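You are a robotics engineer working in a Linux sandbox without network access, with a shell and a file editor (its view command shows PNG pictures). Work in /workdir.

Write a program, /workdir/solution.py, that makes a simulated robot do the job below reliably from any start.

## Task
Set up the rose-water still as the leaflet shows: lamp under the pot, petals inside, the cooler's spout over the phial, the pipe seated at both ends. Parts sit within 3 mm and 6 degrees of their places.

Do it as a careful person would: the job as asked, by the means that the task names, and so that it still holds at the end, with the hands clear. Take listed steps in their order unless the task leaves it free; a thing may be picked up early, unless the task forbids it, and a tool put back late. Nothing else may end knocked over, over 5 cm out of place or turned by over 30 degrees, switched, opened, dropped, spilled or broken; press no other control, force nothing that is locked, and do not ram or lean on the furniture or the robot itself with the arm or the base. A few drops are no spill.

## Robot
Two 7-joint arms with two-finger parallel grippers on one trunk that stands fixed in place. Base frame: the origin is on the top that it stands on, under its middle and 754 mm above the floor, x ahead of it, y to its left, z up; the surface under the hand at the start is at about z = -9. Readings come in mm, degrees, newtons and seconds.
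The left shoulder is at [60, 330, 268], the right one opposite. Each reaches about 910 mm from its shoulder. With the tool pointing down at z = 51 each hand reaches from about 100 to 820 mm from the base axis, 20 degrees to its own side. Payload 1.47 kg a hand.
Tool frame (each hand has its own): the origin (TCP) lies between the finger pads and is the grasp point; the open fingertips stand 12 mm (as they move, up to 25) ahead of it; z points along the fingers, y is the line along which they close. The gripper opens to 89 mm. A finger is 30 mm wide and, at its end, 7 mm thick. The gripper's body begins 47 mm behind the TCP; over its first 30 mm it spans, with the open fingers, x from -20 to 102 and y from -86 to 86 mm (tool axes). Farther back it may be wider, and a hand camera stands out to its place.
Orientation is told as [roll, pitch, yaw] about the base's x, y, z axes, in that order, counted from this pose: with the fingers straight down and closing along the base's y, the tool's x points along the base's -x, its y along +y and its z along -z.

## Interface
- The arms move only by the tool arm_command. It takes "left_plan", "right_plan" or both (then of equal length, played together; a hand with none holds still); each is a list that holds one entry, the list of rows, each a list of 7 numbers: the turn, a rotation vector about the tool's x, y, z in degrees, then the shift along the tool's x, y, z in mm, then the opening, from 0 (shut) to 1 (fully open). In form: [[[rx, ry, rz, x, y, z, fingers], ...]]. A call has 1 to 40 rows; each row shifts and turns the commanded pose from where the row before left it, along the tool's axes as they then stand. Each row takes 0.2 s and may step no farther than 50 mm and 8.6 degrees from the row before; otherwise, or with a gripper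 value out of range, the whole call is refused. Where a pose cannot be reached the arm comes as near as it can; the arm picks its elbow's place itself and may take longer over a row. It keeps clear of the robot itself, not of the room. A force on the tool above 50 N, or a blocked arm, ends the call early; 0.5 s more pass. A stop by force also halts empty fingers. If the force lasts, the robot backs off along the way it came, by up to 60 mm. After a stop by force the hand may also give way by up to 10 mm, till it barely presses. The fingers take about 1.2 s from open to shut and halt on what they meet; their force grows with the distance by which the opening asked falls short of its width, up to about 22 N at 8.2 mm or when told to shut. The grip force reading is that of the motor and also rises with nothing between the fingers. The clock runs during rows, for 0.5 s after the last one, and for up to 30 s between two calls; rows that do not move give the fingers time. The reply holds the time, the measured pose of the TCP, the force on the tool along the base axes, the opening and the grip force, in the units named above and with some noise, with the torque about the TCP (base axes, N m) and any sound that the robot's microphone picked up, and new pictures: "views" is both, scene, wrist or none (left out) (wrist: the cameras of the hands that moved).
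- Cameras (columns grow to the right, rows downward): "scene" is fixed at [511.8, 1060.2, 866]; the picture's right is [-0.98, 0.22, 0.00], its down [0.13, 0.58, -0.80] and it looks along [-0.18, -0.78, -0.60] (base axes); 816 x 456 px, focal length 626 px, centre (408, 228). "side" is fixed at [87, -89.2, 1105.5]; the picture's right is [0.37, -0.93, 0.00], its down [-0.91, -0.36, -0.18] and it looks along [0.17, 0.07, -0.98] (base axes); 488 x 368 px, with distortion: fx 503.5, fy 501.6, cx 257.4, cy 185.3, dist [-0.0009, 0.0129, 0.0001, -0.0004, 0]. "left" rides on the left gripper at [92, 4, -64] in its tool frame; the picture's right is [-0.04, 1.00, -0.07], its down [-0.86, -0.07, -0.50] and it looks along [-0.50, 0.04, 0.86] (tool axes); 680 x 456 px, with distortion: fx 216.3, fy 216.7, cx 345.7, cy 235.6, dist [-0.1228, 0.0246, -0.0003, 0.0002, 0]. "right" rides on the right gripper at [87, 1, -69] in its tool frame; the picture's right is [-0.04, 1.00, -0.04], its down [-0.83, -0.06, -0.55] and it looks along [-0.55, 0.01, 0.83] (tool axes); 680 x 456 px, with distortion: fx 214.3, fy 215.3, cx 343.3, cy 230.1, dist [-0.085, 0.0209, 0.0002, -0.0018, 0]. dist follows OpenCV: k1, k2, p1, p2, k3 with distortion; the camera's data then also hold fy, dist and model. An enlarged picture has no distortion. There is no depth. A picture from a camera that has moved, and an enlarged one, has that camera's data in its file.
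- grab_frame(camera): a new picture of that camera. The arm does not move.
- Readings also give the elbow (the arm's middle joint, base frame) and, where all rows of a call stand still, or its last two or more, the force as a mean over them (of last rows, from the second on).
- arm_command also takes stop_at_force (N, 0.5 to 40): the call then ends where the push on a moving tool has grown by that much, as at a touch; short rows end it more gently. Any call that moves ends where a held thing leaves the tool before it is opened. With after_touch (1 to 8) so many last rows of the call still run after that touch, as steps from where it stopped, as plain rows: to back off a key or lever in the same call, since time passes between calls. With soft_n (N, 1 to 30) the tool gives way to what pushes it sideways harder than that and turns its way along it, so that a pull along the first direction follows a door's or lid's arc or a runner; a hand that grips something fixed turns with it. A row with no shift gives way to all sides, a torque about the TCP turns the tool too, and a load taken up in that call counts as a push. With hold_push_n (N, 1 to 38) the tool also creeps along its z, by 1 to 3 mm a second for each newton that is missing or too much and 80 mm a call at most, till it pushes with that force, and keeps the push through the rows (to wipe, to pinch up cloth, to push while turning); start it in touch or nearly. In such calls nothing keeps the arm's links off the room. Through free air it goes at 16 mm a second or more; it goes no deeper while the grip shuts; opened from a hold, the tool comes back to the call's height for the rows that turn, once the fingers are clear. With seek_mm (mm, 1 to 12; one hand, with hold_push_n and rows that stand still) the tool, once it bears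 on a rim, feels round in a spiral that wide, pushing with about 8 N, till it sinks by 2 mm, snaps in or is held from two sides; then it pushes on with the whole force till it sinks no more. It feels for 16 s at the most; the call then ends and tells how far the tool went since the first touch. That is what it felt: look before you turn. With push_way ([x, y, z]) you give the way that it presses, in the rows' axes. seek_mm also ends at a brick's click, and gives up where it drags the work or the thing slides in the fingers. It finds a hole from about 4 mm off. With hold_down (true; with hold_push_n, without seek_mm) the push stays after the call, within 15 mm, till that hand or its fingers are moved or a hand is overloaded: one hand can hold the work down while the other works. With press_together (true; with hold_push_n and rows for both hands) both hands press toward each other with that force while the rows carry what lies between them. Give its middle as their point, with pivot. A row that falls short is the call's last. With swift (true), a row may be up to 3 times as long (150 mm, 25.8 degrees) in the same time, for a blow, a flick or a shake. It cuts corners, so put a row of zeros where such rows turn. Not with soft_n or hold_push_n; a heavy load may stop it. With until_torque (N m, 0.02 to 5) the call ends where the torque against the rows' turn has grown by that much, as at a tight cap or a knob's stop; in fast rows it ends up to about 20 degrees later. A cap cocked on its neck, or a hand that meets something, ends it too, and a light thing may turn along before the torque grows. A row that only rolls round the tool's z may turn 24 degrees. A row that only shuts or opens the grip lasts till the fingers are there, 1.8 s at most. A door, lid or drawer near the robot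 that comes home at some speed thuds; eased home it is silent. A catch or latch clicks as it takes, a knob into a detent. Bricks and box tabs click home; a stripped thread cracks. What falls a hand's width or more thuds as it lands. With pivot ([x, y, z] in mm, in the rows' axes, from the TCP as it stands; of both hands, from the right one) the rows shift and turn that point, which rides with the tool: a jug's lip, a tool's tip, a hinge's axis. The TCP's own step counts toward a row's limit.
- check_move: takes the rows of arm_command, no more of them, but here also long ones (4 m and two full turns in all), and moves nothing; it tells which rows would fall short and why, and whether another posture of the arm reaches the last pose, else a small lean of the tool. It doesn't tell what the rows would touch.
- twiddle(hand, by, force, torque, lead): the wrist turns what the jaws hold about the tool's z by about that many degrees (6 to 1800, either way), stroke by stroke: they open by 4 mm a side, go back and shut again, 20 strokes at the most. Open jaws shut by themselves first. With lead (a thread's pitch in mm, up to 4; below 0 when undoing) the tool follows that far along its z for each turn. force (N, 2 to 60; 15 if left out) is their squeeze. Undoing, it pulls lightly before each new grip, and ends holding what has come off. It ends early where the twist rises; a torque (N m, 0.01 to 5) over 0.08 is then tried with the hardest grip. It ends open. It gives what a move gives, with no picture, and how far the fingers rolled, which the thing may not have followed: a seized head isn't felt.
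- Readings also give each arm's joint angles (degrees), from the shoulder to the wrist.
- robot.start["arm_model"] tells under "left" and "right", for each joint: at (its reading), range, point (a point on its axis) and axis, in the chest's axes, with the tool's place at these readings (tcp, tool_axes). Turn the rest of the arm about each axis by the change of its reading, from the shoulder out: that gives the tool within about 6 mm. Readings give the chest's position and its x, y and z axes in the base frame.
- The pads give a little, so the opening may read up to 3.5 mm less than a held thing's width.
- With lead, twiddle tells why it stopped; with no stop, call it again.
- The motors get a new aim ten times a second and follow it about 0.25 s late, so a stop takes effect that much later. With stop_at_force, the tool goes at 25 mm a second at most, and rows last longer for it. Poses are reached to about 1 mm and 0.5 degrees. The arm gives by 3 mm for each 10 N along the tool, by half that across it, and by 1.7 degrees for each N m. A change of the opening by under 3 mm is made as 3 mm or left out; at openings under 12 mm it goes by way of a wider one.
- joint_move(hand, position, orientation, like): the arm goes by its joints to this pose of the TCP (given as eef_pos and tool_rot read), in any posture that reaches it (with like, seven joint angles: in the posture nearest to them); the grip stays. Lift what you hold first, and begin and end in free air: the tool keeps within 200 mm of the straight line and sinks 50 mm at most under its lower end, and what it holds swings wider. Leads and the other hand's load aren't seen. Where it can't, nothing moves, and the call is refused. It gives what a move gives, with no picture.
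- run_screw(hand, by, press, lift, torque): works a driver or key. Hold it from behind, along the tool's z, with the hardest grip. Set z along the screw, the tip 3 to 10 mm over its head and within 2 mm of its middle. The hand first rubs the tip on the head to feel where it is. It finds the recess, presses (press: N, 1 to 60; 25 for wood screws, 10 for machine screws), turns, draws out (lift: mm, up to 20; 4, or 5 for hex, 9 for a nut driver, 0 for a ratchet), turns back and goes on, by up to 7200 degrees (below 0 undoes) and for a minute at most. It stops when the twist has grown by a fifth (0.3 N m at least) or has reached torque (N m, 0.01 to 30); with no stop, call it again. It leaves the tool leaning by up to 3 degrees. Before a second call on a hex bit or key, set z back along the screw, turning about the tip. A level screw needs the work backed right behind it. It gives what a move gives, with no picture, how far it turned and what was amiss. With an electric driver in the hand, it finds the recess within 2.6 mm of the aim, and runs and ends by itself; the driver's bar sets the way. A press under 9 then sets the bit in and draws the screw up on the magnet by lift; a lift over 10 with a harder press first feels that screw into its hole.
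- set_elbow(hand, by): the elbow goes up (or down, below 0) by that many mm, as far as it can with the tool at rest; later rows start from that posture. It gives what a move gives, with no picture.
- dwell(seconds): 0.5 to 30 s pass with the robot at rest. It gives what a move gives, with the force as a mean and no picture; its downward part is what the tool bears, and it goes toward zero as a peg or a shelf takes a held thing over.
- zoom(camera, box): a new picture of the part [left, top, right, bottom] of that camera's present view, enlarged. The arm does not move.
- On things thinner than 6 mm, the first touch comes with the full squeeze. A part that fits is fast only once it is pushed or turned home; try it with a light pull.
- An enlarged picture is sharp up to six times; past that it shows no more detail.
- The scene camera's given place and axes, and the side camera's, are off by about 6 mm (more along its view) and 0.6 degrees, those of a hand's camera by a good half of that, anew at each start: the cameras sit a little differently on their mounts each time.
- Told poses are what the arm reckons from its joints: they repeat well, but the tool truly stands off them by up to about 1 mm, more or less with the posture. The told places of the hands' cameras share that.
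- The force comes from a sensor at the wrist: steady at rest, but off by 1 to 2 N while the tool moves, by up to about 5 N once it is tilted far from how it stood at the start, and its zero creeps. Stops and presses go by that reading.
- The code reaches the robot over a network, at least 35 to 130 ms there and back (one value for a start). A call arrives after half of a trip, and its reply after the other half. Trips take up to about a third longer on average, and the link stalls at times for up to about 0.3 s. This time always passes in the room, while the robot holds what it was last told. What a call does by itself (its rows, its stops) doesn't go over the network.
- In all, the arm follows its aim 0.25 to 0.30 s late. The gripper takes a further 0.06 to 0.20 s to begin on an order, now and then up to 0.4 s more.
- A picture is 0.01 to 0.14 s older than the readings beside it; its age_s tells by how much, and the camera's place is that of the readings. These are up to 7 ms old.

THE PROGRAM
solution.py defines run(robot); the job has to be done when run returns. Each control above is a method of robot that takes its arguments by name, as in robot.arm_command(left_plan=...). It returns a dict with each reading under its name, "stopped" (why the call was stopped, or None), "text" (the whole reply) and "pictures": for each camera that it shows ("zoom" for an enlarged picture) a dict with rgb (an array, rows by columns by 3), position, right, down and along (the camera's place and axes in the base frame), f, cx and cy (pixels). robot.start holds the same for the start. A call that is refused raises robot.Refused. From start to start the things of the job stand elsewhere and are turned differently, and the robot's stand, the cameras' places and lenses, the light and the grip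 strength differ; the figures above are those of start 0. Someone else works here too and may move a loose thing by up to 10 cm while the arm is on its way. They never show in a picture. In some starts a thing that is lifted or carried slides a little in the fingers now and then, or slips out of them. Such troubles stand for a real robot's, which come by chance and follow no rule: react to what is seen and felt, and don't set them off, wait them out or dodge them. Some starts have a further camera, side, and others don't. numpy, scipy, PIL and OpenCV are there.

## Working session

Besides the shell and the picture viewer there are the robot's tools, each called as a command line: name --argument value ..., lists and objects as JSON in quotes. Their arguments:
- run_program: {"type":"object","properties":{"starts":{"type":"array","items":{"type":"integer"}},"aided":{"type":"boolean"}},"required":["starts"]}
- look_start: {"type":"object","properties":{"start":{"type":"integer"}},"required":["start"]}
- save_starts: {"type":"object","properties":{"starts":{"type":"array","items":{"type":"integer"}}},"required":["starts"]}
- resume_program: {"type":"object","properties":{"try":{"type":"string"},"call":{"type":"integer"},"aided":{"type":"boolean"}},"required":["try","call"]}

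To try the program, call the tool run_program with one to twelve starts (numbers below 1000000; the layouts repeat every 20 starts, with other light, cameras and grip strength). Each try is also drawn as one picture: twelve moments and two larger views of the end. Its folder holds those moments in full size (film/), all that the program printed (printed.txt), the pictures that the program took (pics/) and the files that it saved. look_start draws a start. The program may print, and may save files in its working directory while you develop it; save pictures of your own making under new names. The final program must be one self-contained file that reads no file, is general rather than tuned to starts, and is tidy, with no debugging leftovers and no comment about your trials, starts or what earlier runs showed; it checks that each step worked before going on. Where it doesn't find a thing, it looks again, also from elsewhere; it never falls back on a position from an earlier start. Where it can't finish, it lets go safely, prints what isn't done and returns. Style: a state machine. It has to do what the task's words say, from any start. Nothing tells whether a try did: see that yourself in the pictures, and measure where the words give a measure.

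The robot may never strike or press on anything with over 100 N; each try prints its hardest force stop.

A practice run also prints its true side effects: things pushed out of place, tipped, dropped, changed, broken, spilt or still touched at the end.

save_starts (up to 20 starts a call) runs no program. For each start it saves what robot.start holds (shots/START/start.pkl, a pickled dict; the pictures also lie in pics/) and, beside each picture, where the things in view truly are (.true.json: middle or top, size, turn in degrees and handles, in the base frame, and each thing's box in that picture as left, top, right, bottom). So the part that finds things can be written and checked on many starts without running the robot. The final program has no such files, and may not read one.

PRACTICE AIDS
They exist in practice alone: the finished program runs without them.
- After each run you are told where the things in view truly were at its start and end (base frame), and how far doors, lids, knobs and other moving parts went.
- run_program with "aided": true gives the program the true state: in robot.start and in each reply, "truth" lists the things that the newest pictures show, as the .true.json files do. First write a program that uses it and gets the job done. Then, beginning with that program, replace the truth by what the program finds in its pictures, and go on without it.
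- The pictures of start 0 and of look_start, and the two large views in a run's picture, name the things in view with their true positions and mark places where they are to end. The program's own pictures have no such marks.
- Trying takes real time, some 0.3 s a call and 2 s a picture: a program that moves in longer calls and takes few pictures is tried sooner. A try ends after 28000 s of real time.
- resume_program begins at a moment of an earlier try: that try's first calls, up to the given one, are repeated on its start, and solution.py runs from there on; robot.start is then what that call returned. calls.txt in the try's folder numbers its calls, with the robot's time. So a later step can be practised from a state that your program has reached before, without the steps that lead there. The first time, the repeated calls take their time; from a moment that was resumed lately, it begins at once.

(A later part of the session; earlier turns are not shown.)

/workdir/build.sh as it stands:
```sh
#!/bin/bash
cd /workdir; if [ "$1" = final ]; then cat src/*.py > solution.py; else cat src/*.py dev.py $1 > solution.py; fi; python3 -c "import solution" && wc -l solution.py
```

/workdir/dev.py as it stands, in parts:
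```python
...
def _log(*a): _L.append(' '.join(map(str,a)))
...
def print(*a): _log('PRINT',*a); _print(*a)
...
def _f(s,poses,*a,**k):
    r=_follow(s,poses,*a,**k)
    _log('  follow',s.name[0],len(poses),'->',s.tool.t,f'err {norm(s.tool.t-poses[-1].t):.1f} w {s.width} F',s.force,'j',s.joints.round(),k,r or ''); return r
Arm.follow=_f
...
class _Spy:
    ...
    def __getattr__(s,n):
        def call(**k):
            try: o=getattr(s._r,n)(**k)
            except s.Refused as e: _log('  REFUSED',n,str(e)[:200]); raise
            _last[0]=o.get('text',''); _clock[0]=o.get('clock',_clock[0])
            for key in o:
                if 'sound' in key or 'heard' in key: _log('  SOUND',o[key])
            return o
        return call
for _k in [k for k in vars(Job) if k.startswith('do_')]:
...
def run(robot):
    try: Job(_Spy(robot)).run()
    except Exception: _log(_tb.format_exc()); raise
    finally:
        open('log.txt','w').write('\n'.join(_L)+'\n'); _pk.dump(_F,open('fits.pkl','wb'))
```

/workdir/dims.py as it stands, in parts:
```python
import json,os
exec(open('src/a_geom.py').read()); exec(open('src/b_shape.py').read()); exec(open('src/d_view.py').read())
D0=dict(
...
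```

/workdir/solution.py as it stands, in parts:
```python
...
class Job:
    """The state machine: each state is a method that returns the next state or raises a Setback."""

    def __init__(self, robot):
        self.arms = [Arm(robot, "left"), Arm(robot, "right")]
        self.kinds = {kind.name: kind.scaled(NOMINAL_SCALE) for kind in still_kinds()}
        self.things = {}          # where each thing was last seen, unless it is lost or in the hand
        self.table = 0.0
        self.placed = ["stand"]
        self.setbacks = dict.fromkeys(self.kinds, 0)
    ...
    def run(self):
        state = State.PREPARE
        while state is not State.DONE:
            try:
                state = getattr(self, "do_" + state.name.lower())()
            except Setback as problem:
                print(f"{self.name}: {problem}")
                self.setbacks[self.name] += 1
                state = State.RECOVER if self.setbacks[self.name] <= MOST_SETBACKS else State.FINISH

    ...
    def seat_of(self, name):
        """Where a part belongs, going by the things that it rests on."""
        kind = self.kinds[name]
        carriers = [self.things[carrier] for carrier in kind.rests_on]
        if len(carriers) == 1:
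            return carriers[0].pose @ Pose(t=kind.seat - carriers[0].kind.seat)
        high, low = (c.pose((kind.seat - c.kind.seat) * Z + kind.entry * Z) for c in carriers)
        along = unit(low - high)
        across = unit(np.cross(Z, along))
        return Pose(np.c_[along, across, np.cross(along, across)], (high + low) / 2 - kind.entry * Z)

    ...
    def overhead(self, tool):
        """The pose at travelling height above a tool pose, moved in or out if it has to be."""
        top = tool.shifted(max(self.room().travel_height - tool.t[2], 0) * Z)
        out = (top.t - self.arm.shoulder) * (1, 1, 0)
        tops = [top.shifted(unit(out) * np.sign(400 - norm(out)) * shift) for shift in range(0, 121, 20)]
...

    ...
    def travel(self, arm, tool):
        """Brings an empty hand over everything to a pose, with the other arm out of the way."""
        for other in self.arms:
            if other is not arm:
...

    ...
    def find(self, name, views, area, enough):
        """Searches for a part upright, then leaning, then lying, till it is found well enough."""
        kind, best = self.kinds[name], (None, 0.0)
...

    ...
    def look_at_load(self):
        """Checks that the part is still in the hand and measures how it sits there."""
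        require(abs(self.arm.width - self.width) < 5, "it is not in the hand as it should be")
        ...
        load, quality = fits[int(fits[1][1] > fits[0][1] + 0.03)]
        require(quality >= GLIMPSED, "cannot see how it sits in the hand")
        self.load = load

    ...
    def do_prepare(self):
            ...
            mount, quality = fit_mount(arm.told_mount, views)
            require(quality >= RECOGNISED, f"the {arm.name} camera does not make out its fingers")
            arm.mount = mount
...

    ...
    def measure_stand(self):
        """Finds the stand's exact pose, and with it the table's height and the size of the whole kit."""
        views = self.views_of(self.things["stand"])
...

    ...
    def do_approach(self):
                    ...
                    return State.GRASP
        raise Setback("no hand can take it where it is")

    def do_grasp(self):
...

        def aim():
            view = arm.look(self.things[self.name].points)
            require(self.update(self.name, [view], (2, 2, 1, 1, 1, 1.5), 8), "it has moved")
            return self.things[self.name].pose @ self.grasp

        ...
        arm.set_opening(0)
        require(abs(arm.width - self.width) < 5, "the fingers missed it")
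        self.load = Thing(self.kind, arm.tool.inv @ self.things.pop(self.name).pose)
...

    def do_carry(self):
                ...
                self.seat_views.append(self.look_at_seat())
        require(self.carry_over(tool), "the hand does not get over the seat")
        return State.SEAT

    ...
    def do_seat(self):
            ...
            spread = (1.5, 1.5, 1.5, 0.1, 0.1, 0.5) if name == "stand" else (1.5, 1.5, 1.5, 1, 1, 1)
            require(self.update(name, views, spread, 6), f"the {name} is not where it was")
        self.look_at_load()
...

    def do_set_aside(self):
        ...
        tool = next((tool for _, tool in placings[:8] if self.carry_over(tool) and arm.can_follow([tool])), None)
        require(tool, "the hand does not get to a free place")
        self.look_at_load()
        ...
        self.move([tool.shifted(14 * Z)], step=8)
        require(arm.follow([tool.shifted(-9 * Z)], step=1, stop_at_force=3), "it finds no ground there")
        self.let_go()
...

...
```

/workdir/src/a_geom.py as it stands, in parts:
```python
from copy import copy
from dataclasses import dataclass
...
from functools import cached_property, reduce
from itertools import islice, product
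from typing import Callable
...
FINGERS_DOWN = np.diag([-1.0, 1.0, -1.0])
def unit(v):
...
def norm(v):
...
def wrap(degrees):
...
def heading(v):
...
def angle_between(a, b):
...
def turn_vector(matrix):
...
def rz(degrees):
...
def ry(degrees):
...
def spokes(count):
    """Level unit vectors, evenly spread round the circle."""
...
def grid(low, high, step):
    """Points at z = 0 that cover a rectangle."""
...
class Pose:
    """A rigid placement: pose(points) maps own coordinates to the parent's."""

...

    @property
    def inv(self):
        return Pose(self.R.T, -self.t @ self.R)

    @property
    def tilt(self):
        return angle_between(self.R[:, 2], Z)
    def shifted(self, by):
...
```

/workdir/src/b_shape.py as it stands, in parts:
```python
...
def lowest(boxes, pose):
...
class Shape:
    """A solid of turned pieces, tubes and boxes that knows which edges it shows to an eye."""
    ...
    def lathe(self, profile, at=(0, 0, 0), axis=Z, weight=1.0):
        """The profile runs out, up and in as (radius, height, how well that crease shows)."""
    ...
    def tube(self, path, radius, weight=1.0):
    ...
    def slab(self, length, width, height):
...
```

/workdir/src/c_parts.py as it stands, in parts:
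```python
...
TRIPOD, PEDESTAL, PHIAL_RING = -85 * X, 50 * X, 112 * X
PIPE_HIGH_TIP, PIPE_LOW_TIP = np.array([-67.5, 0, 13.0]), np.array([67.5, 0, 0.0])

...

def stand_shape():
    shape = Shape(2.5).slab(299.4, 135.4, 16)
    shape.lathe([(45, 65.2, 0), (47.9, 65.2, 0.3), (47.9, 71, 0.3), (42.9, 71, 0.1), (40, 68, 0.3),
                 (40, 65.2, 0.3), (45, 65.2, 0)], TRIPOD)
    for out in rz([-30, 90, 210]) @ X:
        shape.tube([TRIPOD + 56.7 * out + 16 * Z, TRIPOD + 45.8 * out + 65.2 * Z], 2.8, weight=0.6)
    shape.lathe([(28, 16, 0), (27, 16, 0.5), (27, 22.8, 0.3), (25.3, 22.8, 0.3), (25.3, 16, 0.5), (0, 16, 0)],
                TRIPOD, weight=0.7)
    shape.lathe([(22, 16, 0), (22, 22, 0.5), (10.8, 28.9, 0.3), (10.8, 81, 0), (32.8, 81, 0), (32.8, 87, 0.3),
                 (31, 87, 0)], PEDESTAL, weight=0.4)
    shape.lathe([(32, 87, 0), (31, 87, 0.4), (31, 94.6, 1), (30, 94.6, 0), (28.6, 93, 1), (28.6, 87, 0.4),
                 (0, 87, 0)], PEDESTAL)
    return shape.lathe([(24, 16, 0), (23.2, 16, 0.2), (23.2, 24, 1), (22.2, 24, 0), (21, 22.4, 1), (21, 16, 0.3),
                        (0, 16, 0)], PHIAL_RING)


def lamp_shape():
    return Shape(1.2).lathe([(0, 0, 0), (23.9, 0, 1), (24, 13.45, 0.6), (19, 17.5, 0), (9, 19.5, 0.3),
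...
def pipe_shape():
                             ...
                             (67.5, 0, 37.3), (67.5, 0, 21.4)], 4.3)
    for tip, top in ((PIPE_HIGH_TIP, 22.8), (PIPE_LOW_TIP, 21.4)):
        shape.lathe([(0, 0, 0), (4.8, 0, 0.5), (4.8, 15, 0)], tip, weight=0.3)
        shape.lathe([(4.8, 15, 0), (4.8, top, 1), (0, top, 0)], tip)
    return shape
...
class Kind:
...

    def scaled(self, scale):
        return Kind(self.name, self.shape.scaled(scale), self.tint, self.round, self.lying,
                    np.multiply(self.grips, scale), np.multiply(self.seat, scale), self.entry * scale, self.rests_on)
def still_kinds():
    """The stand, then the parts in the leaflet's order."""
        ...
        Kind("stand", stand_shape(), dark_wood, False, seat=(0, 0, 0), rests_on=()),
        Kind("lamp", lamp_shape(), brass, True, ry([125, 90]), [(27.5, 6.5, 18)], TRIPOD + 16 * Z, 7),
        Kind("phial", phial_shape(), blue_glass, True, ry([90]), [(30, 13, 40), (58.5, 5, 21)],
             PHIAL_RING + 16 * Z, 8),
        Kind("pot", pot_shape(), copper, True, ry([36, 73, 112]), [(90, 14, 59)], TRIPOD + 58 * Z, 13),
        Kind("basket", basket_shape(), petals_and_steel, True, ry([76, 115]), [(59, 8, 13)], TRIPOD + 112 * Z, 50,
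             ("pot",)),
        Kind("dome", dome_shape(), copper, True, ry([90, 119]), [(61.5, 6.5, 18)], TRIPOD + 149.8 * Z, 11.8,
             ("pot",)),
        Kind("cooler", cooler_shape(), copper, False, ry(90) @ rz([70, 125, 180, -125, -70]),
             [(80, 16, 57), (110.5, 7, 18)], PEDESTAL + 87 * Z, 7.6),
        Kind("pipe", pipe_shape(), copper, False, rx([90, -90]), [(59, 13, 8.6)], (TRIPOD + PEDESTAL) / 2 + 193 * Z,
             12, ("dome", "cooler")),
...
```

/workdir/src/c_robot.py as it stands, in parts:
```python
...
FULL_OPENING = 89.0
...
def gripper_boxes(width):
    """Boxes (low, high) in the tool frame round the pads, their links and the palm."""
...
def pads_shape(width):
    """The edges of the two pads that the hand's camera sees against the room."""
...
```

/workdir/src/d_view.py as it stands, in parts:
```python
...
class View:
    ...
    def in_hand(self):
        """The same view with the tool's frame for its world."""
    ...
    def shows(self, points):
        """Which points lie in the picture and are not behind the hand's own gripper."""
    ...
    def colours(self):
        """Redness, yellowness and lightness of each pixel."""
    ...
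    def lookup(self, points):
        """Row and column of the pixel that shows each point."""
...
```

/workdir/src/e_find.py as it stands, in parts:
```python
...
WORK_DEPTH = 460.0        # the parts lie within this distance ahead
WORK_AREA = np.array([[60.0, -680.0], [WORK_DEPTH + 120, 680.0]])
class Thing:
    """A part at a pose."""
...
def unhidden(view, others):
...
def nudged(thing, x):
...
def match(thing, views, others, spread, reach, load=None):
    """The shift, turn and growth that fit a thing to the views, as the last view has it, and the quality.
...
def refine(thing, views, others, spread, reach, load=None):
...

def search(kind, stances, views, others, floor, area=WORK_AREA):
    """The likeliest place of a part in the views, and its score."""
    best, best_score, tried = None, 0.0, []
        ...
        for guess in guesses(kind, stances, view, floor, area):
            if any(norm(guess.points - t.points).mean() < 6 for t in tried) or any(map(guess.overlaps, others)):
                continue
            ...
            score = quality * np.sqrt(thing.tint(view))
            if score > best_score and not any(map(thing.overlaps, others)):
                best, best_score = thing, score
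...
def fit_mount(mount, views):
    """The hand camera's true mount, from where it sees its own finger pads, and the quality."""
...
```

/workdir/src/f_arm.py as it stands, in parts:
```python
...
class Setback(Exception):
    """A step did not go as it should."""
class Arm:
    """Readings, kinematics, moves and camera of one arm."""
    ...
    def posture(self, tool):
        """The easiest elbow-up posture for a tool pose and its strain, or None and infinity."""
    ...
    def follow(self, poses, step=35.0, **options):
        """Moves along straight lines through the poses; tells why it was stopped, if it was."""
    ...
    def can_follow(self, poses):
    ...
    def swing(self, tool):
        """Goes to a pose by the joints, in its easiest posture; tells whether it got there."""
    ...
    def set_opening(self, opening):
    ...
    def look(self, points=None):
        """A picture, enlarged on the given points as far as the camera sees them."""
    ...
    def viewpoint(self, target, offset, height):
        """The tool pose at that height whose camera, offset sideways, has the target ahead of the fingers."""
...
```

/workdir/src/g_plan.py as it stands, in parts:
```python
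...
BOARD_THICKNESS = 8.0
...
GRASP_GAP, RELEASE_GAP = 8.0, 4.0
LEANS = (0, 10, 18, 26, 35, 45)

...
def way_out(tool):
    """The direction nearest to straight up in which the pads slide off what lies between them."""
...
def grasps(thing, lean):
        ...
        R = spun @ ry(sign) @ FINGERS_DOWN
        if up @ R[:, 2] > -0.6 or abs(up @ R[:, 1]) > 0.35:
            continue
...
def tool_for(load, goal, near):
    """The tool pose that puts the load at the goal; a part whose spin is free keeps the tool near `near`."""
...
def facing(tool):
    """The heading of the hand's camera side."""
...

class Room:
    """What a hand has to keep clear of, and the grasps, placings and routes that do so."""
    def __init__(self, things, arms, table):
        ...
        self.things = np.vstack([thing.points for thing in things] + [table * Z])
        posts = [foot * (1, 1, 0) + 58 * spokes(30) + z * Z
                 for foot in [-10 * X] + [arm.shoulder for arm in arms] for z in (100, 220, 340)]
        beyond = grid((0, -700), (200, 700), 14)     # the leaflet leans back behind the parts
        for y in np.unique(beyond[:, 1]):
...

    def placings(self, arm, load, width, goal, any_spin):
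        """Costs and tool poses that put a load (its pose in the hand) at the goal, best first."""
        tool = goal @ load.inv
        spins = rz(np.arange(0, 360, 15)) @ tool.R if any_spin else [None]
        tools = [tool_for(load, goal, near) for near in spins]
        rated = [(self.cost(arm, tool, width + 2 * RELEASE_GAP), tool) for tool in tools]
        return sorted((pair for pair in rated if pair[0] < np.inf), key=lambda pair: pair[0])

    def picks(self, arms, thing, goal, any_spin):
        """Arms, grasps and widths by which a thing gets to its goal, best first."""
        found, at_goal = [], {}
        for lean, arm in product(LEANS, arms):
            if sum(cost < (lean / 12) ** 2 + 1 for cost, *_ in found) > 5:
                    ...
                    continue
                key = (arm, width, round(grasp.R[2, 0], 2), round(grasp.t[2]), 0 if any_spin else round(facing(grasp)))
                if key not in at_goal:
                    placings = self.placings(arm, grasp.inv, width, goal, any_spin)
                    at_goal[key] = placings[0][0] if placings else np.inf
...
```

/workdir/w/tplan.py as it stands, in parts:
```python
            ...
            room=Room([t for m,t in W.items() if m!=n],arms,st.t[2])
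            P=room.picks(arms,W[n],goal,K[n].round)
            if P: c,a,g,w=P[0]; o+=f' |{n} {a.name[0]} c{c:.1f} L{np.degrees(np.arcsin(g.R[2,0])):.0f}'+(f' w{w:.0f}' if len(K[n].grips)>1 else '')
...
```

View /workdir/runs/010_start17/film.png

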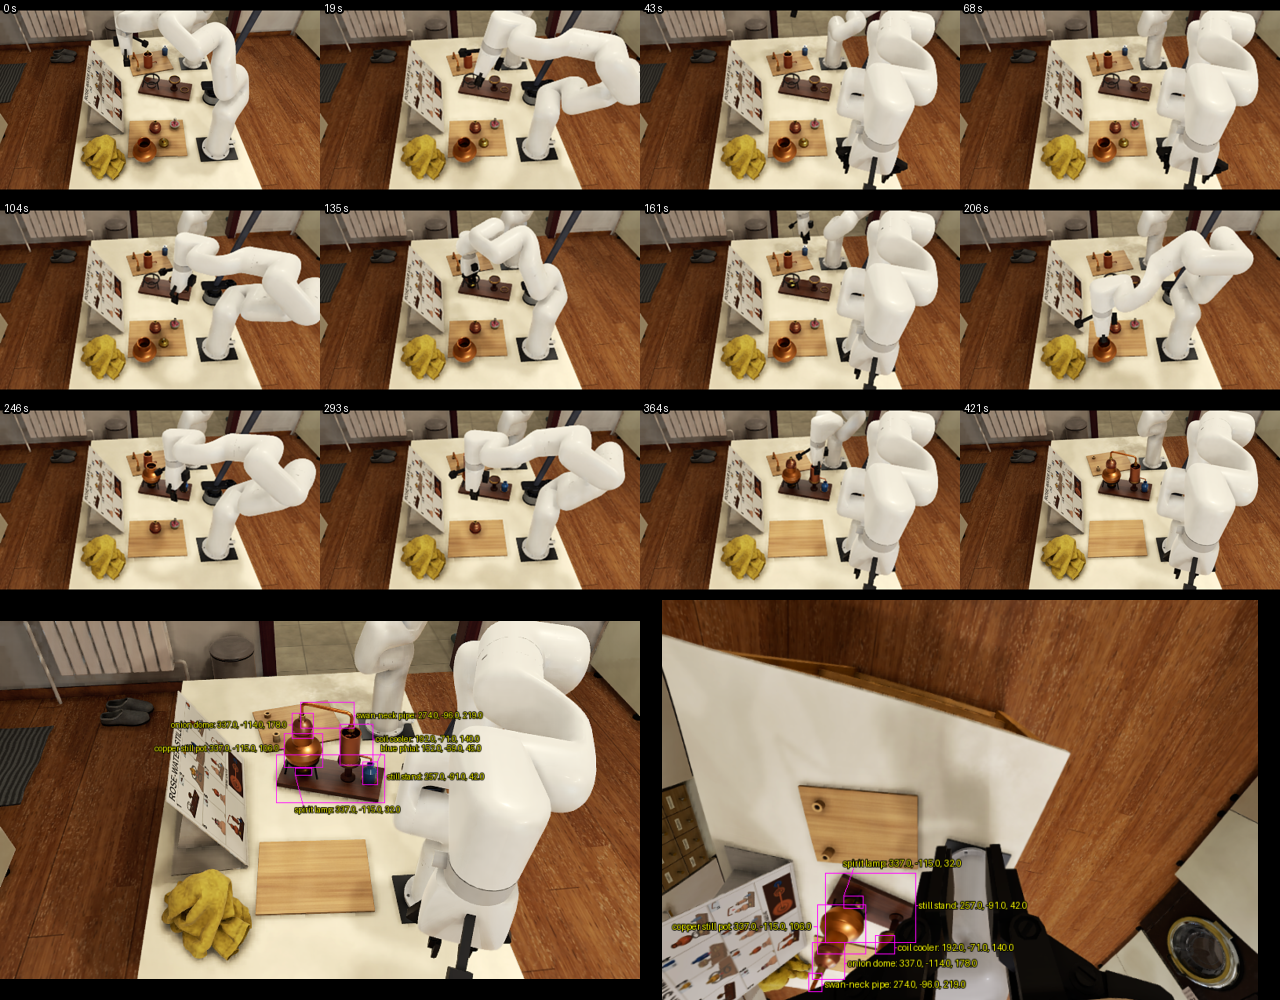

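```bash
cd /workdir && python3 - <<'E'
import re
def sub(f,a,b):
    s=open(f).read(); assert s.count(a)==1,(f,a,s.count(a)); open(f,'w').write(s.replace(a,b))
f='src/c_parts.py'; s=open(f).read()
a=s.index('def stand_shape'); b=s.index('def lamp_shape')
s=s[:a]+'''def stand_shape():
    shape = Shape(2.5).slab(299.4, 135.4, 17.2)
    shape.lathe([(45, 66.4, 0), (47.9, 66.4, 0.3), (47.9, 72.2, 0.3), (42.9, 72.2, 0.1), (40, 69.2, 0.3),
                 (40, 66.4, 0.3), (45, 66.4, 0)], TRIPOD)
    for out in rz([-30, 90, 210]) @ X:
        shape.tube([TRIPOD + 56.7 * out + 17.2 * Z, TRIPOD + 45.8 * out + 66.4 * Z], 2.8, weight=0.6)
    shape.lathe([(28, 0, 0), (27, 0, 0.5), (27, 6.8, 0.3), (25.3, 6.8, 0.3), (25.3, 0, 0.5), (0, 0, 0)],
                TRIPOD + 17.2 * Z, weight=0.7)
    shape.lathe([(22, 0, 0), (22, 6, 0.5), (10.8, 12.9, 0.3), (10.8, 65, 0), (32.8, 65, 0), (32.8, 71, 0.3),
                 (31, 71, 0)], PEDESTAL + 17.2 * Z, weight=0.4)
    shape.lathe([(32, 0, 0), (31, 0, 0.4), (31, 7.6, 1), (30, 7.6, 0), (28.6, 6, 1), (28.6, 0, 0.4), (0, 0, 0)],
                PEDESTAL + 88.2 * Z)
    return shape.lathe([(24, 0, 0), (23.2, 0, 0.2), (23.2, 8, 1), (22.2, 8, 0), (21, 6.4, 1), (21, 0, 0.3), (0, 0, 0)],
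                       PHIAL_RING + 17.2 * Z)


'''+s[b:]
open(f,'w').write(s)
sub(f,'np.array([-67.5, 0, 13.0])','np.array([-67.5, 0, 14.2])')
sub(f,'''    for tip, top in ((PIPE_HIGH_TIP, 22.8), (PIPE_LOW_TIP, 21.4)):''','''    for tip in (PIPE_HIGH_TIP, PIPE_LOW_TIP):''')
sub(f,'(4.8, top, 1), (0, top, 0)]','(4.8, 21.5, 1), (0, 21.5, 0)]')
sub(f,'TRIPOD + 16 * Z, 7)','TRIPOD + 18 * Z, 6.5)')
sub(f,'PHIAL_RING + 16 * Z, 8)','PHIAL_RING + 18 * Z, 7.5)')
sub(f,'TRIPOD + 58 * Z, 13)','TRIPOD + 60 * Z, 12)')
sub(f,'TRIPOD + 112 * Z, 50,','TRIPOD + 118.2 * Z, 45.4,')
sub(f,'TRIPOD + 149.8 * Z','TRIPOD + 151.8 * Z')
sub(f,'PEDESTAL + 87 * Z, 7.6)','PEDESTAL + 88.2 * Z, 7.6)')
sub(f,'/ 2 + 193 * Z','/ 2 + 193.7 * Z')
sub('src/a_geom.py','from itertools import islice, product','from itertools import cycle, product')

f='src/g_plan.py'
sub(f,'''        posts = [foot * (1, 1, 0) + 58 * spokes(30) + z * Z
                 for foot in [-10 * X] + [arm.shoulder for arm in arms] for z in (100, 220, 340)]
''','''        posts = [MAST_FOOT_TOP + r * spokes(30) for r in (30, 58)]
        posts += [arm.shoulder + 62 * spokes(30) + z * Z for arm in arms for z in (-160, -40, 80, 200)]
''')
sub(f,'LEANS = (0, 10, 18, 26, 35, 45)','LEANS = (0, 10, 18, 26, 35, 45, 60, 75, 90, 120)\nMAST_FOOT_TOP = np.array([-10.0, 0, 130])')
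sub(f,'up @ R[:, 2] > -0.6','up @ R[:, 2] > -0.4')

f='src/e_find.py'
sub(f,'''def search(kind, stances, views, others, floor, area=WORK_AREA):
    """The likeliest place of a part in the views, and its score."""''','''def search(kind, stances, views, others, floor, area, ruled_out):
    """The likeliest place of a part in the views, away from the places ruled out, and its score."""
    def possible(thing):
        return not any(map(thing.overlaps, others)) and all(norm(thing.middle - place) > 20 for place in ruled_out)
''')
sub(f,'''for t in tried) or any(map(guess.overlaps, others)):''','''for t in tried) or not possible(guess):''')
sub(f,'''if score > best_score and not any(map(thing.overlaps, others)):''','''if score > best_score and possible(thing):''')
E
cat > src/h_job.py <<'E'


# ---------------------------------------------------------------- the job

NOMINAL_SCALE = 0.95
GLIMPSED, LIKELY, RECOGNISED = 0.3, 0.45, 0.6     # how much of an outline has to match
SEARCH_ORDER = ("stand", "pot", "cooler", "dome", "phial", "basket", "lamp", "pipe")
SWEEPS = ((310, (210, 250)), (400, (300, 330)), (250, (260, 300)))    # distance ahead, half of what is framed
SEATED_MM, SEATED_DEGREES = 2.5, 4.0
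MOST_SETBACKS = 8                                 # for any one part


class State(Enum):
    PREPARE = auto()
    SURVEY = auto()
    CHOOSE = auto()
    LOCATE = auto()
    APPROACH = auto()
    GRASP = auto()
    CARRY = auto()
    SEAT = auto()
    SET_ASIDE = auto()
    CHECK = auto()
    INSPECT = auto()
    RECOVER = auto()
    FINISH = auto()
    DONE = auto()


def require(condition, problem):
    if not condition:
        raise Setback(problem)


class Job:
    """The state machine: each state is a method that returns the next state or raises a Setback."""

    def __init__(self, robot):
        self.arms = [Arm(robot, "left"), Arm(robot, "right")]
        self.kinds = {kind.name: kind.scaled(NOMINAL_SCALE) for kind in still_kinds()}
        self.things = {}          # where each thing was last seen, unless it is lost or in the hand
        self.ruled_out = {name: [] for name in self.kinds}
        self.sweeps = cycle(SWEEPS)
        self.table = 0.0
        self.placed = {"stand"}
        self.setbacks = dict.fromkeys(self.kinds, 0)
        self.parked = set()
        self.name, self.arm = "stand", self.arms[0]       # the part in turn and the arm at work
        self.grasp, self.width = None, 0.0                # the tool's pose on that part, and its width there
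        self.load = None                                  # the part as it sits in the hand
        self.resting_places = []                          # where it could be set down
        self.direct = True                                # whether the grasp serves the seat

    def run(self):
        state = State.PREPARE
        while state is not State.DONE:
            try:
                state = getattr(self, "do_" + state.name.lower())()
            except Setback as problem:
                print(f"{self.name}: {problem}")
                self.setbacks[self.name] += 1
                state = State.RECOVER if self.setbacks[self.name] <= MOST_SETBACKS else State.FINISH

    # ---- what is known

    @property
    def kind(self):
        return self.kinds[self.name]

    @property
    def missing(self):
        return [name for name in SEARCH_ORDER if name not in self.things]

    @property
    def waiting(self):
        return [name for name in self.kinds if name not in self.placed]

    @property
    def holding(self):
        return self.load is not None and self.arm.width > 4

    def others(self, name=None):
        return [thing for other, thing in self.things.items() if other != name]

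    def room(self, without=None):
        return Room(self.others(without), self.arms, self.table)

    def seat_of(self, name):
        """Where a part belongs, going by the things that it rests on."""
        kind = self.kinds[name]
        carriers = [self.things[carrier] for carrier in kind.rests_on]
        if len(carriers) == 1:
            return carriers[0].pose @ Pose(t=kind.seat - carriers[0].kind.seat)
        high, low = (c.pose((kind.seat - c.kind.seat) * Z + kind.entry * Z) for c in carriers)
        along = unit(low - high)
        across = unit(np.cross(Z, along))
        return Pose(np.c_[along, across, np.cross(along, across)], (high + low) / 2 - kind.entry * Z)

    def seated(self, name):
        thing = self.things[name]
        if not all(carrier in self.things for carrier in thing.kind.rests_on):
            return False
        off = self.seat_of(name).inv @ thing.pose
        middle = thing.kind.shape.skin[:, 2].max() / 2 * Z
        angle = off.tilt if thing.kind.round else norm(turn_vector(off.R))
        return norm(off(middle) - middle) < SEATED_MM and angle < SEATED_DEGREES

    # ---- moving

    def move(self, poses, **options):
        stopped = self.arm.follow(poses, **options)
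        require(not stopped, f"the move was {stopped}")

    def overhead(self, tool):
        """The pose at travelling height above a tool pose, moved in or out if it has to be."""
        top = tool.shifted(max(self.room().travel_height - tool.t[2], 0) * Z)
        out = (top.t - self.arm.shoulder) * (1, 1, 0)
        tops = [top.shifted(unit(out) * np.sign(400 - norm(out)) * shift) for shift in range(0, 121, 20)]
        return next((pose for pose in tops if self.arm.posture(pose)[1] < 4), top)

    def rise(self):
        tool, top = self.arm.tool, self.overhead(self.arm.tool)
        if top.t[2] > tool.t[2] + 3:
            self.move([tool.shifted(min(70, top.t[2] - tool.t[2]) * way_out(tool)), top])

    def park(self, arm):
        if arm not in self.parked:
            self.arm = arm
            self.rise()
            away = rz(52 * arm.side)
            if arm.swing(Pose(away @ rz(180) @ FINGERS_DOWN, arm.shoulder + 440 * away @ X + 130 * Z)):
                self.parked.add(arm)

    def travel(self, arm, tool):
        """Brings an empty hand over everything to a pose, with the other arm out of the way."""
        for other in self.arms:
            if other is not arm:
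                self.park(other)
        self.arm = arm
        self.parked.discard(arm)
        self.rise()
        top = self.overhead(tool)
        if not arm.swing(top):
            return False
        if norm(top.t - tool.t) > 1:
            descent = [tool.shifted(min(50, top.t[2] - tool.t[2]) * Z), tool]
            if not arm.can_follow(descent):
                return False
            self.move(descent)
        return True

    def carry_over(self, tool, ceiling=np.inf):
        """Carries the load to just above a tool pose, if it can end under the ceiling."""
        routes = (route[:-1] for route in self.room().routes(self.arm, self.load, tool))
        route = next((route for route in routes if route[-1].t[2] < ceiling and self.arm.can_follow(route)), None)
        if route:
            self.move(route, step=30)
        return bool(route)

    def let_go(self):
        self.arm.set_opening(self.arm.width + 2 * RELEASE_GAP + 1)
        self.things[self.name], self.load = Thing(self.kind, self.arm.tool @ self.load.pose), None
        self.move([self.arm.tool.shifted(20 * way_out(self.arm.tool))], step=8)
        self.move([self.arm.tool.shifted(45 * way_out(self.arm.tool))])

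    # ---- looking

    def views_of(self, points, margin=0.0):
        """Two views of some points from well apart."""
        room, middle = self.room(), (points.min(0) + points.max(0)) / 2
        frame = points + margin * unit(points - middle)
        options, views = [], []
        for arm, offset in product(self.arms, np.vstack([r * spokes(12) for r in (80, 140, 200)])):
            tool = arm.viewpoint(middle, offset, room.travel_height)
            cost = room.cost(arm, tool, FULL_OPENING) + (norm(tool.t - arm.shoulder) / 400) ** 2
            if cost < np.inf:
                options.append((cost + ((norm(offset) - 140) / 50) ** 2, arm, tool))

        def rating(option):
            cost, arm, tool = option
            sight = tool(arm.mount.t) - middle
            breadth = np.ptp(points @ unit(np.cross(sight, Z))) / norm(np.ptp(points[:, :2], axis=0))
            parallax = angle_between(sight, views[0].camera.t - middle) if views else 50
            return cost - 4 * breadth + (max(0, 50 - parallax) / 10) ** 2 + (arm is not self.arm) * (1 + 4 * len(views))

        while len(views) < 2:
            require(options, "no hand gets a view of it")
            options.sort(key=rating)
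            _, arm, tool = options.pop(0)
            if self.travel(arm, tool):
                views.append(arm.look(frame))
        return views

    def find(self, name, views, area, enough, ruled_out=()):
        """Searches for a part upright, then leaning, then lying, till it is found well enough."""
        kind, best = self.kinds[name], (None, 0.0)
        floor = self.table + (0 if name == "stand" else 0.7 * BOARD_THICKNESS)
        for stances in ([np.eye(3)], ry([13]) if kind.round else [], kind.lying):
            if len(stances) and best[1] < enough:
                found = search(kind, stances, views, self.others(name), floor, area, ruled_out)
                best = max(best, found, key=lambda pair: pair[1])
        return best

    def pin_down(self, thing):
        """Looks from close by at where a part is thought to be; keeps its exact pose or forgets it."""
        name = thing.kind.name
        self.things[name] = thing
        views = self.views_of(thing.points, margin=25)
        self.things[name], score = max(refine(thing, views, self.others(name), (3, 3, 3, 4, 4, 4), 10),
                                       self.find(name, views, thing.middle[:2] + [[-40], [40]], 0.75),
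                                       key=lambda pair: pair[1])
        if score < RECOGNISED:
            del self.things[name]

    def measure_stand(self, seen):
        """Finds the stand's exact pose, and with it the table's height and the size of the whole kit."""
        stand = Thing(seen.kind, Pose(rz(heading(seen.pose.R[:, 0])), seen.pose.t))
        x, quality = match(stand, self.views_of(stand.points), [], (3, 3, 5, 0.1, 0.1, 1.5, 0.025), 12)
        if quality >= RECOGNISED:
            self.kinds = {name: kind.scaled(1 + x[6]) for name, kind in self.kinds.items()}
            self.things["stand"] = Thing(self.kinds["stand"], nudged(stand, x))
            self.table = self.things["stand"].pose.t[2]

    def update(self, name, views, spread, reach):
        """Fits a known thing to new views; tells whether it is still there."""
        if name == "stand":
            spread = np.multiply(spread, (1, 1, 1, 0.1, 0.1, 0.5))
        thing, quality = refine(self.things[name], views, self.others(name), spread, reach, self.load)
        if quality >= RECOGNISED:
            self.things[name] = thing
        return quality >= RECOGNISED

    def share_in_view(self, name, view):
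        return unhidden(view, self.others(name))(self.things[name].points[::5]).mean()

    def look_around(self):
        """A wide view, in which the loose things in plain sight have to be where they were."""
        view = self.arm.look()
        for name in self.waiting:
            if self.share_in_view(name, view) > 0.8:
                if refine(self.things[name], [view], self.others(name), (3, 3, 3, 4, 4, 4), 8)[1] < LIKELY:
                    del self.things[name]
        require(not self.missing, f"no longer where last seen: {', '.join(self.missing)}")
        return view

    def look_at_load(self):
        """Checks that the part is still in the hand and measures how it sits there."""
        require(self.holding, "it has left the hand")
        view = self.arm.look(self.arm.tool(self.load.points)).in_hand()
        fits = [refine(self.load, [view], [], (shift, 0.4, shift, 0.6, angle, 1.5), reach)
                for shift, angle, reach in ((1, 1, 4), (4, 7, 14))]
        load, quality = fits[int(fits[1][1] > fits[0][1] + 0.03)]
        require(quality >= LIKELY, "cannot see how it sits in the hand")
        self.load = load

    def look_at_seat(self):
        points = np.vstack([self.things[name].points for name in self.kind.rests_on])
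        return self.arm.look(points[norm(points - self.seat_of(self.name).t) < 115])

    def free_spots(self, view):
        """Bare, even places for the part in turn, the handiest first."""
        thing = self.things[self.name]
        spots = grid((200, -480), (WORK_DEPTH - 40, 480), 15) + (self.table + BOARD_THICKNESS / 2) * Z
        space = cKDTree(self.room(self.name).things[:, :2]).query(spots[:, :2])[0] - thing.radius
        disc = spots[:, None] + np.vstack([r * spokes(24) for r in np.linspace(8, 40, 4)])
        unevenness = sum(np.ptp(c[view.lookup(disc)], axis=1) for c in view.colours[:2])
        cost = (0.5 * norm(spots - thing.middle) + 0.6 * norm(spots - self.seat_of(self.name).t)
                - 2 * np.minimum(space, 70) - 0.5 * spots[:, 0] + 500 * unevenness)
        usable = (space > 20) & (unevenness < 0.25) & view.shows(disc.reshape(-1, 3)).reshape(len(spots), -1).all(1)
        chosen = []
        for spot in spots[usable][np.argsort(cost[usable])]:
            if len(chosen) < 4 and all(norm(spot - other) > 70 for other in chosen):
                chosen.append(spot)
        return chosen

    # ---- states

    def do_prepare(self):
        """Calibrates each hand's camera on its own fingers."""
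        for arm in self.arms + self.arms:
            self.park(arm)
        for arm in self.arms:
            views = []
            for y, opening in ((60, 30), (200, 60), (340, FULL_OPENING)):
                spot = np.array([380 - 15 * self.setbacks["stand"], y * arm.side, 0])
                self.travel(arm, arm.viewpoint(spot, 0 * X, 360))
                arm.set_opening(opening)
                views.append(arm.look(arm.tool(pads_shape(arm.width).edges[:, :3])))
            mount, quality = fit_mount(arm.told_mount, views)
            require(quality >= RECOGNISED, f"the {arm.name} camera does not make out its fingers")
            arm.mount = mount
        return State.SURVEY

    def do_survey(self):
        """Sweeps the table with the hand cameras for the missing things, from elsewhere each time."""
        (x, half), views = next(self.sweeps), []
        for arm, y in product(sorted(self.arms, key=lambda arm: arm is not self.arm), (130, 380)):
            middle = np.array([x, y * arm.side, self.table + 30])
            if self.travel(arm, arm.viewpoint(middle, 40 * X, max(360, self.room().travel_height))):
                views.append(arm.look(middle + grid(np.negative(half), half, 100)))
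        for name in self.missing:
            thing, score = self.find(name, views, WORK_AREA, RECOGNISED, self.ruled_out[name])
            if score >= GLIMPSED and name == "stand":
                self.measure_stand(thing)
            elif score >= RECOGNISED:
                self.things[name] = thing
            elif score >= GLIMPSED:
                self.pin_down(thing)
            self.ruled_out[name] = self.ruled_out[name] + [thing.middle] if thing and name in self.missing else []
            require("stand" in self.things, "cannot find the stand")
        require(not self.missing, f"cannot find: {', '.join(self.missing)}")
        return State.CHOOSE

    def do_choose(self):
        if not self.waiting:
            return State.INSPECT
        self.name = self.waiting[0]
        return State.SURVEY if self.missing else State.LOCATE

    def do_locate(self):
        self.pin_down(self.things[self.name])
        require(self.name in self.things, "it is no longer where it was")
        if self.seated(self.name):
            self.placed.add(self.name)
            return State.CHOOSE
        self.resting_places = resting_places(self.things[self.name], self.free_spots(self.look_around()), self.arms)
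        return State.APPROACH

    def do_approach(self):
        """Hovers over a grasp that serves the seat too, or else one that brings the part somewhere handier."""
        thing, room, seat = self.things[self.name], self.room(self.name), self.seat_of(self.name)
        for goal in [seat] + self.resting_places:
            for _, arm, self.grasp, self.width in room.picks(self.arms, thing, goal)[:10]:
                tool = thing.pose @ self.grasp
                lift = thing.points[:, 2].max() + 35 - lowest(gripper_boxes(self.width), tool)
                if self.travel(arm, tool.shifted(lift * way_out(tool))) and arm.can_follow([tool]):
                    self.direct = goal is seat
                    self.resting_places = [goal] * (not self.direct) + self.resting_places + [thing.pose]
                    return State.GRASP
        raise Setback("no hand can take it where it is")

    def do_grasp(self):
        arm = self.arm

        def aim(expected, leeway):
            there = self.update(self.name, [arm.look(self.things[self.name].points)], (2, 2, 1, 1, 1, 1.5), 8)
            tool = self.things[self.name].pose @ self.grasp
            require(there and norm(tool.t - expected.t) < leeway, "it has moved")
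            return tool

        arm.set_opening(self.width + 2 * GRASP_GAP)
        self.look_around()
        tool = aim(self.things[self.name].pose @ self.grasp, 5)
        self.move([tool.shifted(norm(arm.tool.t - tool.t) * way_out(tool)), tool], step=5, stop_at_force=6)
        self.move([aim(arm.tool, 4)], step=2, stop_at_force=6)
        arm.set_opening(0)
        require(abs(arm.width - self.width) < 5, "the fingers missed it")
        self.load = Thing(self.kind, arm.tool.inv @ self.things.pop(self.name).pose)
        self.move([arm.tool.shifted(25 * Z)], step=6)
        self.look_at_load()
        return State.CARRY if self.direct else State.SET_ASIDE

    def do_carry(self):
        """Brings the part over its seat, and measures the seat from beside it and from there."""
        arm, room, views = self.arm, self.room(), []
        placings = room.placings(arm, self.load, self.width, self.seat_of(self.name))[:8]
        tool = next((tool for _, tool in placings if any(map(arm.can_follow, room.routes(arm, self.load, tool)))), None)
        if tool is None:
            return State.SET_ASIDE
        for offset in (45 * Y, -45 * Y) if self.name == "pipe" else (-65 * X,):
            if self.carry_over(tool.shifted(rz(facing(tool)) @ offset), ceiling=tool.t[2] + 150):
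                views.append(self.look_at_seat())
        require(self.carry_over(tool), "the hand does not get over the seat")
        views.append(self.look_at_seat())
        for name in self.kind.rests_on:
            self.direct = self.update(name, views, (1.5, 1.5, 1.5, 1, 1, 1), 6)
            require(self.direct, f"the {name} is not where it was")
        return State.SEAT

    def do_seat(self):
        """Lowers the part in stages, each of which makes up for what the last one missed, and lets go."""
        arm, seat = self.arm, self.seat_of(self.name)
        up = seat.R[:, 2]

        def above(height):
            return tool_for(self.load.pose, seat, arm.tool.R if self.kind.round else None).shifted(height * up)

        def height():
            return (arm.tool(self.load.pose.t) - seat.t) @ up

        self.look_at_load()
        self.move([above(height()), above(self.kind.entry + 11)], step=5, stop_at_force=6)
        self.look_at_load()
        for gap in (7, 3):
            self.move([above(self.kind.entry + gap)], step=2, stop_at_force=6)
        touched = arm.follow([above(-5)], step=1.5, stop_at_force=6)
        require(self.holding, "it has left the hand")
        require(touched and height() < 2.5, f"it ended {height():.0f} mm above its seat")
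        self.let_go()
        return State.CHECK

    def do_set_aside(self):
        """Sets the part down on the first resting place that the hand gets to."""
        arm = self.arm
        for place in self.resting_places:
            for _, tool in self.room().placings(arm, self.load, self.width, place)[:6]:
                if self.carry_over(tool) and arm.can_follow([tool]):
                    if not arm.follow([tool.shifted(16 * Z)], step=5, stop_at_force=6):
                        require(arm.follow([tool.shifted(-10 * Z)], step=1.5, stop_at_force=5), "it finds no ground")
                    self.let_go()
                    return State.INSPECT
        raise Setback("the hand does not get to a free place")

    def do_check(self):
        """A look from where the hand has drawn back to; in doubt, the part is located afresh."""
        thing = self.things[self.name]
        view = self.arm.look(np.vstack([thing.points, thing.middle + 60 * spokes(8)]))
        if not (self.update(self.name, [view], (1.5, 1.5, 1.5, 2, 2, 2), 6) and self.seated(self.name)):
            raise Setback("it does not seem to sit in its place")
        self.placed.add(self.name)
        return State.CHOOSE

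    def do_inspect(self):
        """Looks over what is built so far, and takes off the list what is not in its place."""
        if "stand" in self.things:
            views = self.views_of(np.vstack([self.things[name].points for name in self.placed]))
            for name in (name for name in self.kinds if name in self.placed):
                in_sight = max(self.share_in_view(name, view) for view in views) > 0.4
                carried = all(carrier in self.things for carrier in self.kinds[name].rests_on)
                if not carried or in_sight and not self.update(name, views, (2, 2, 2, 2, 2, 2), 8):
                    del self.things[name]
                if name != "stand" and not (name in self.things and self.seated(name)):
                    self.placed.remove(name)
                    self.setbacks[name] += 1
        return State.CHOOSE if self.waiting and max(self.setbacks.values()) <= MOST_SETBACKS else State.FINISH

    def do_recover(self):
        """Lifts a part that is still held and tries again; otherwise frees the hand and looks at what happened."""
        arm = self.arm
        if self.holding:
            self.move([arm.tool.shifted(np.clip(self.room().travel_height - arm.tool.t[2], 0, 30) * Z)], step=6)
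            direct, self.direct = self.direct, False
            if direct:
                self.look_at_load()
                self.direct = True
            return State.CARRY if self.direct else State.SET_ASIDE
        self.load = None
        arm.set_opening(max(arm.opening, arm.width + 2 * RELEASE_GAP))
        self.rise()
        return State.PREPARE if any(arm.mount is arm.told_mount for arm in self.arms) else State.INSPECT

    def do_finish(self):
        """Puts down what is still held, clears the hands and tells what is left undone."""
        with suppress(Setback):
            if self.holding:
                self.do_set_aside()
        with suppress(Setback):
            if self.holding:
                self.arm.follow([self.arm.tool.shifted((self.table - self.arm.tool.t[2]) * Z)], step=4, stop_at_force=5)
                self.let_go()
        for arm in self.arms:
            with suppress(Setback):
                self.park(arm)
        print(f"Not done, not in place: {', '.join(self.waiting)}." if self.waiting else "The still is set up.")
        return State.DONE


def run(robot):
    Job(robot).run()
E
python3 - <<'E'
def sub(f,a,b):
    s=open(f).read(); assert s.count(a)==1,(f,a,s.count(a)); open(f,'w').write(s.replace(a,b))
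sub('/workdir/src/a_geom.py','from copy import copy','from contextlib import suppress\nfrom copy import copy')
f='/workdir/src/g_plan.py'
sub(f,'''    def placings(self, arm, load, width, goal, any_spin):
        """Costs and tool poses that put a load (its pose in the hand) at the goal, best first."""
        tool = goal @ load.inv
        spins = rz(np.arange(0, 360, 15)) @ tool.R if any_spin else [None]
        tools = [tool_for(load, goal, near) for near in spins]
''','''    def placings(self, arm, load, width, goal):
        """Costs and tool poses that put a load (a thing in the tool's frame) at the goal, best first."""
        spins = rz(np.arange(0, 360, 15)) @ goal.R @ load.pose.R.T if self.spin_is_free(load.kind, goal) else [None]
        tools = [tool_for(load.pose, goal, near) for near in spins]
''')
sub(f,'''    def picks(self, arms, thing, goal, any_spin):
        """Arms, grasps and widths by which a thing gets to its goal, best first."""
        found, at_goal = [], {}
''','''    def spin_is_free(self, kind, goal):
        """A round part may stand turned any way, and so may any part that is only stood on the table."""
        return goal.tilt < 20 and (kind.round or kind.stands and goal.t[2] < self.table + 2 * BOARD_THICKNESS)

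    def picks(self, arms, thing, goal):
        """Arms, grasps and widths by which a thing gets to its goal, best first."""
        found, at_goal, any_spin = [], {}, self.spin_is_free(thing.kind, goal)
''')
sub(f,'self.placings(arm, grasp.inv, width, goal, any_spin)','self.placings(arm, Thing(thing.kind, grasp.inv), width, goal)')
sub(f,'''0 if any_spin else round(facing(grasp)))''','''any_spin or grasp.R.round(2).tobytes())''')
sub(f,'''class Room:''','''def resting_places(thing, spots, arms):
    """Poses on the spots: upright, or else lying as the thing does, with its top toward the nearer arm."""
    places = [Pose(t=spot) for spot in spots if thing.kind.stands]
    for spot in spots if thing.pose.tilt > 30 else []:
        inward = min((arm.shoulder - spot for arm in arms), key=norm)
        turned = thing.pose.turned(rz(heading(inward) - heading(thing.pose.R[:, 2])), thing.middle)
        places.append(turned.shifted(spot - np.r_[thing.middle[:2], thing.points[:, 2].min()]))
    return places


class Room:''')
sub('/workdir/src/c_parts.py','''    def scaled(self, scale):
        return Kind''','''    @property
    def stands(self):
        return self.name != "pipe"

    def scaled(self, scale):
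        return Kind''')
f='/workdir/dev.py'
sub(f,'''            return o
        return call''','''            _truth(o)
            return o
        return call
_T={}
_N=dict(stand='still stand',lamp='spirit lamp',phial='blue phial',pot='copper still pot',basket='petal basket',dome='onion dome',cooler='coil cooler',pipe='swan-neck pipe')
_TL={}
def _truth(o):
    tr=o.get('truth')
    if not tr: return
    for t in (tr['things'] if isinstance(tr,dict) else tr):
        p=_TL.get(t['name']); _T[t['name']]=t
        held=_J and _J[0].load is not None and _N[_J[0].name]==t['name']
        if not held and (p is None or norm(np.subtract(p['centre'],t['centre']))>2 or abs(p['tilt']-t['tilt'])>2):
            if p: _log('  TRUTH',t['name'],p['centre'],'->',t['centre'],'yaw',t['yaw'],'tilt',t['tilt'],'size',t['size'])
            _TL[t['name']]=t
def _verdict():
    if 'still stand' not in _T: return
    st=_T['still stand']; s=max(st['size'])/300; yaw=st['yaw']
    if 'stand' in _J[0].things:
        y=heading(_J[0].things['stand'].pose.R[:,0])
        if abs(wrap(y-yaw))<1: yaw=y
    o='VERDICT'; ok=True
    for n,(x,z) in dict(lamp=(-85,37.5),phial=(112,50.5),pot=(-85,112.5),basket=(-85,151.5),dome=(-85,186),cooler=(68.5,147.3),pipe=(-17.5,228)).items():
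        t=_T.get(_N[n])
        if not t: o+=f' {n}:?'; continue
        d=rz(-yaw)@(np.subtract(t['centre'],st['centre']))-np.array([x,0,z-48])*s
        a=max(t['tilt'],abs(wrap(t['yaw']-yaw)) if n in('cooler','pipe') else 0)
        o+=f' {n}:{norm(d):.1f}/{a:.0f}'; ok&=norm(d)<3 and a<6
    _log(o,'OK' if ok else 'BAD',f't={_clock[0]}')
_J=[]
_seated=Job.seated
def _se(s,n):
    r=_seated(s,n)
    if all(c in s.things for c in s.kinds[n].rests_on):
        off=s.seat_of(n).inv@s.things[n].pose; m=s.kinds[n].shape.skin[:,2].max()/2*Z
        if norm(off.t)<60: _log('  seated',n,r,off(m)-m,f'tilt {off.tilt:.1f}','' if s.kinds[n].round else turn_vector(off.R))
    return r
Job.seated=_se''')
sub(f,'''f'err {norm(s.tool.t-poses[-1].t):.1f} w {s.width} F',s.force,'j',s.joints.round(),k,r or ''); return r''','''"err",s.tool.t-poses[-1].t,f'{norm(turn_vector(s.tool.R.T@poses[-1].R)):.1f}d w {s.width} F',s.force,(r or '')[:90]); return r''')
sub(f,'''    try: Job(_Spy(robot)).run()
''','''    try:
        _truth(robot.start); spy=_Spy(robot); _J.append(Job(spy)); _J[0].run()
        if _T: spy.grab_frame(camera='scene'); _verdict()
''')
E
cd /workdir; sed -i 's/room.picks(arms,W\[n\],goal,K\[n\].round)/room.picks(arms,W[n],goal)/' w/tplan.py; ./build.sh; export OMP_NUM_THREADS=1; (python3 w/tplan.py 0 1 4 6 9 & python3 w/tplan.py 12 13 14 15 16 19; wait)
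```

```text
1604 solution.py
 0 |lamp r c5.6 L10 |phial l c5.9 L-10 w38 |pot l c1.2 L0 |basket l c1.5 L0 |dome l c1.1 L0 |cooler r c1.6 L0 w54 |pipe r c1.7 L0 12s
 1 |lamp l c3.0 L-10 |phial l c3.3 L-10 w39 |pot l c2.2 L-10 |basket l c2.3 L-10 |dome l c1.0 L0 |cooler r c1.0 L0 w55 |pipe r c2.4 L0 9s
 4 |lamp l c2.2 L0 |phial l c3.5 L0 w38 |pot l c1.5 L0 |basket l c1.6 L0 |dome l c0.9 L0 |cooler r c1.7 L-10 w54 |pipe r c2.6 L-10 10s
 6 |lamp l c2.1 L-10 |phial NONE r155 |pot l c1.2 L0 |basket l c3.9 L-18 |dome l c1.2 L0 |cooler r c1.2 L0 w56 |pipe r c2.7 L-10 6s
 9 |lamp l c2.1 L-10 |phial r c1.0 L0 w38 |pot l c1.5 L0 |basket l c1.6 L0 |dome l c1.0 L0 |cooler r c0.9 L0 w54 |pipe r c1.8 L0 4s
12 |lamp r c4.7 L0 |phial r c2.7 L-10 w37 |pot l c0.9 L0 |basket l c2.1 L-10 |dome l c0.8 L0 |cooler r c0.8 L0 w53 |pipe r c1.7 L0 10s
13 |lamp r c4.8 L0 |phial r c1.7 L0 w38 |pot l c0.7 L0 |basket l c2.2 L-10 |dome l c0.8 L0 |cooler r c1.5 L0 w55 |pipe r c1.8 L0 11s
14 |lamp l c4.4 L-10 |phial r c2.0 L-10 w37 |pot l c0.8 L0 |basket r c4.8 L-10 |dome l c1.3 L-10 |cooler r c1.3 L0 w53 |pipe r c1.9 L0 11s
15 |lamp r c4.2 L0 |phial r c6.1 L-18 w20 |pot l c1.0 L0 |basket l c2.8 L-10 |dome l c1.6 L0 |cooler r c1.3 L0 w54 |pipe r c2.8 L-10 10s
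16 |lamp l c8.3 L10 |phial r c1.9 L0 w39 |pot l c0.8 L0 |basket l c2.1 L-10 |dome l c0.9 L0 |cooler r c1.4 L0 w55 |pipe r c2.7 L0 8s
19 |lamp r c3.9 L0 |phial l c4.2 L0 w39 |pot l c0.9 L0 |basket r c3.2 L0 |dome l c0.8 L0 |cooler r c1.5 L-10 w55 |pipe r c1.5 L0 11s
```

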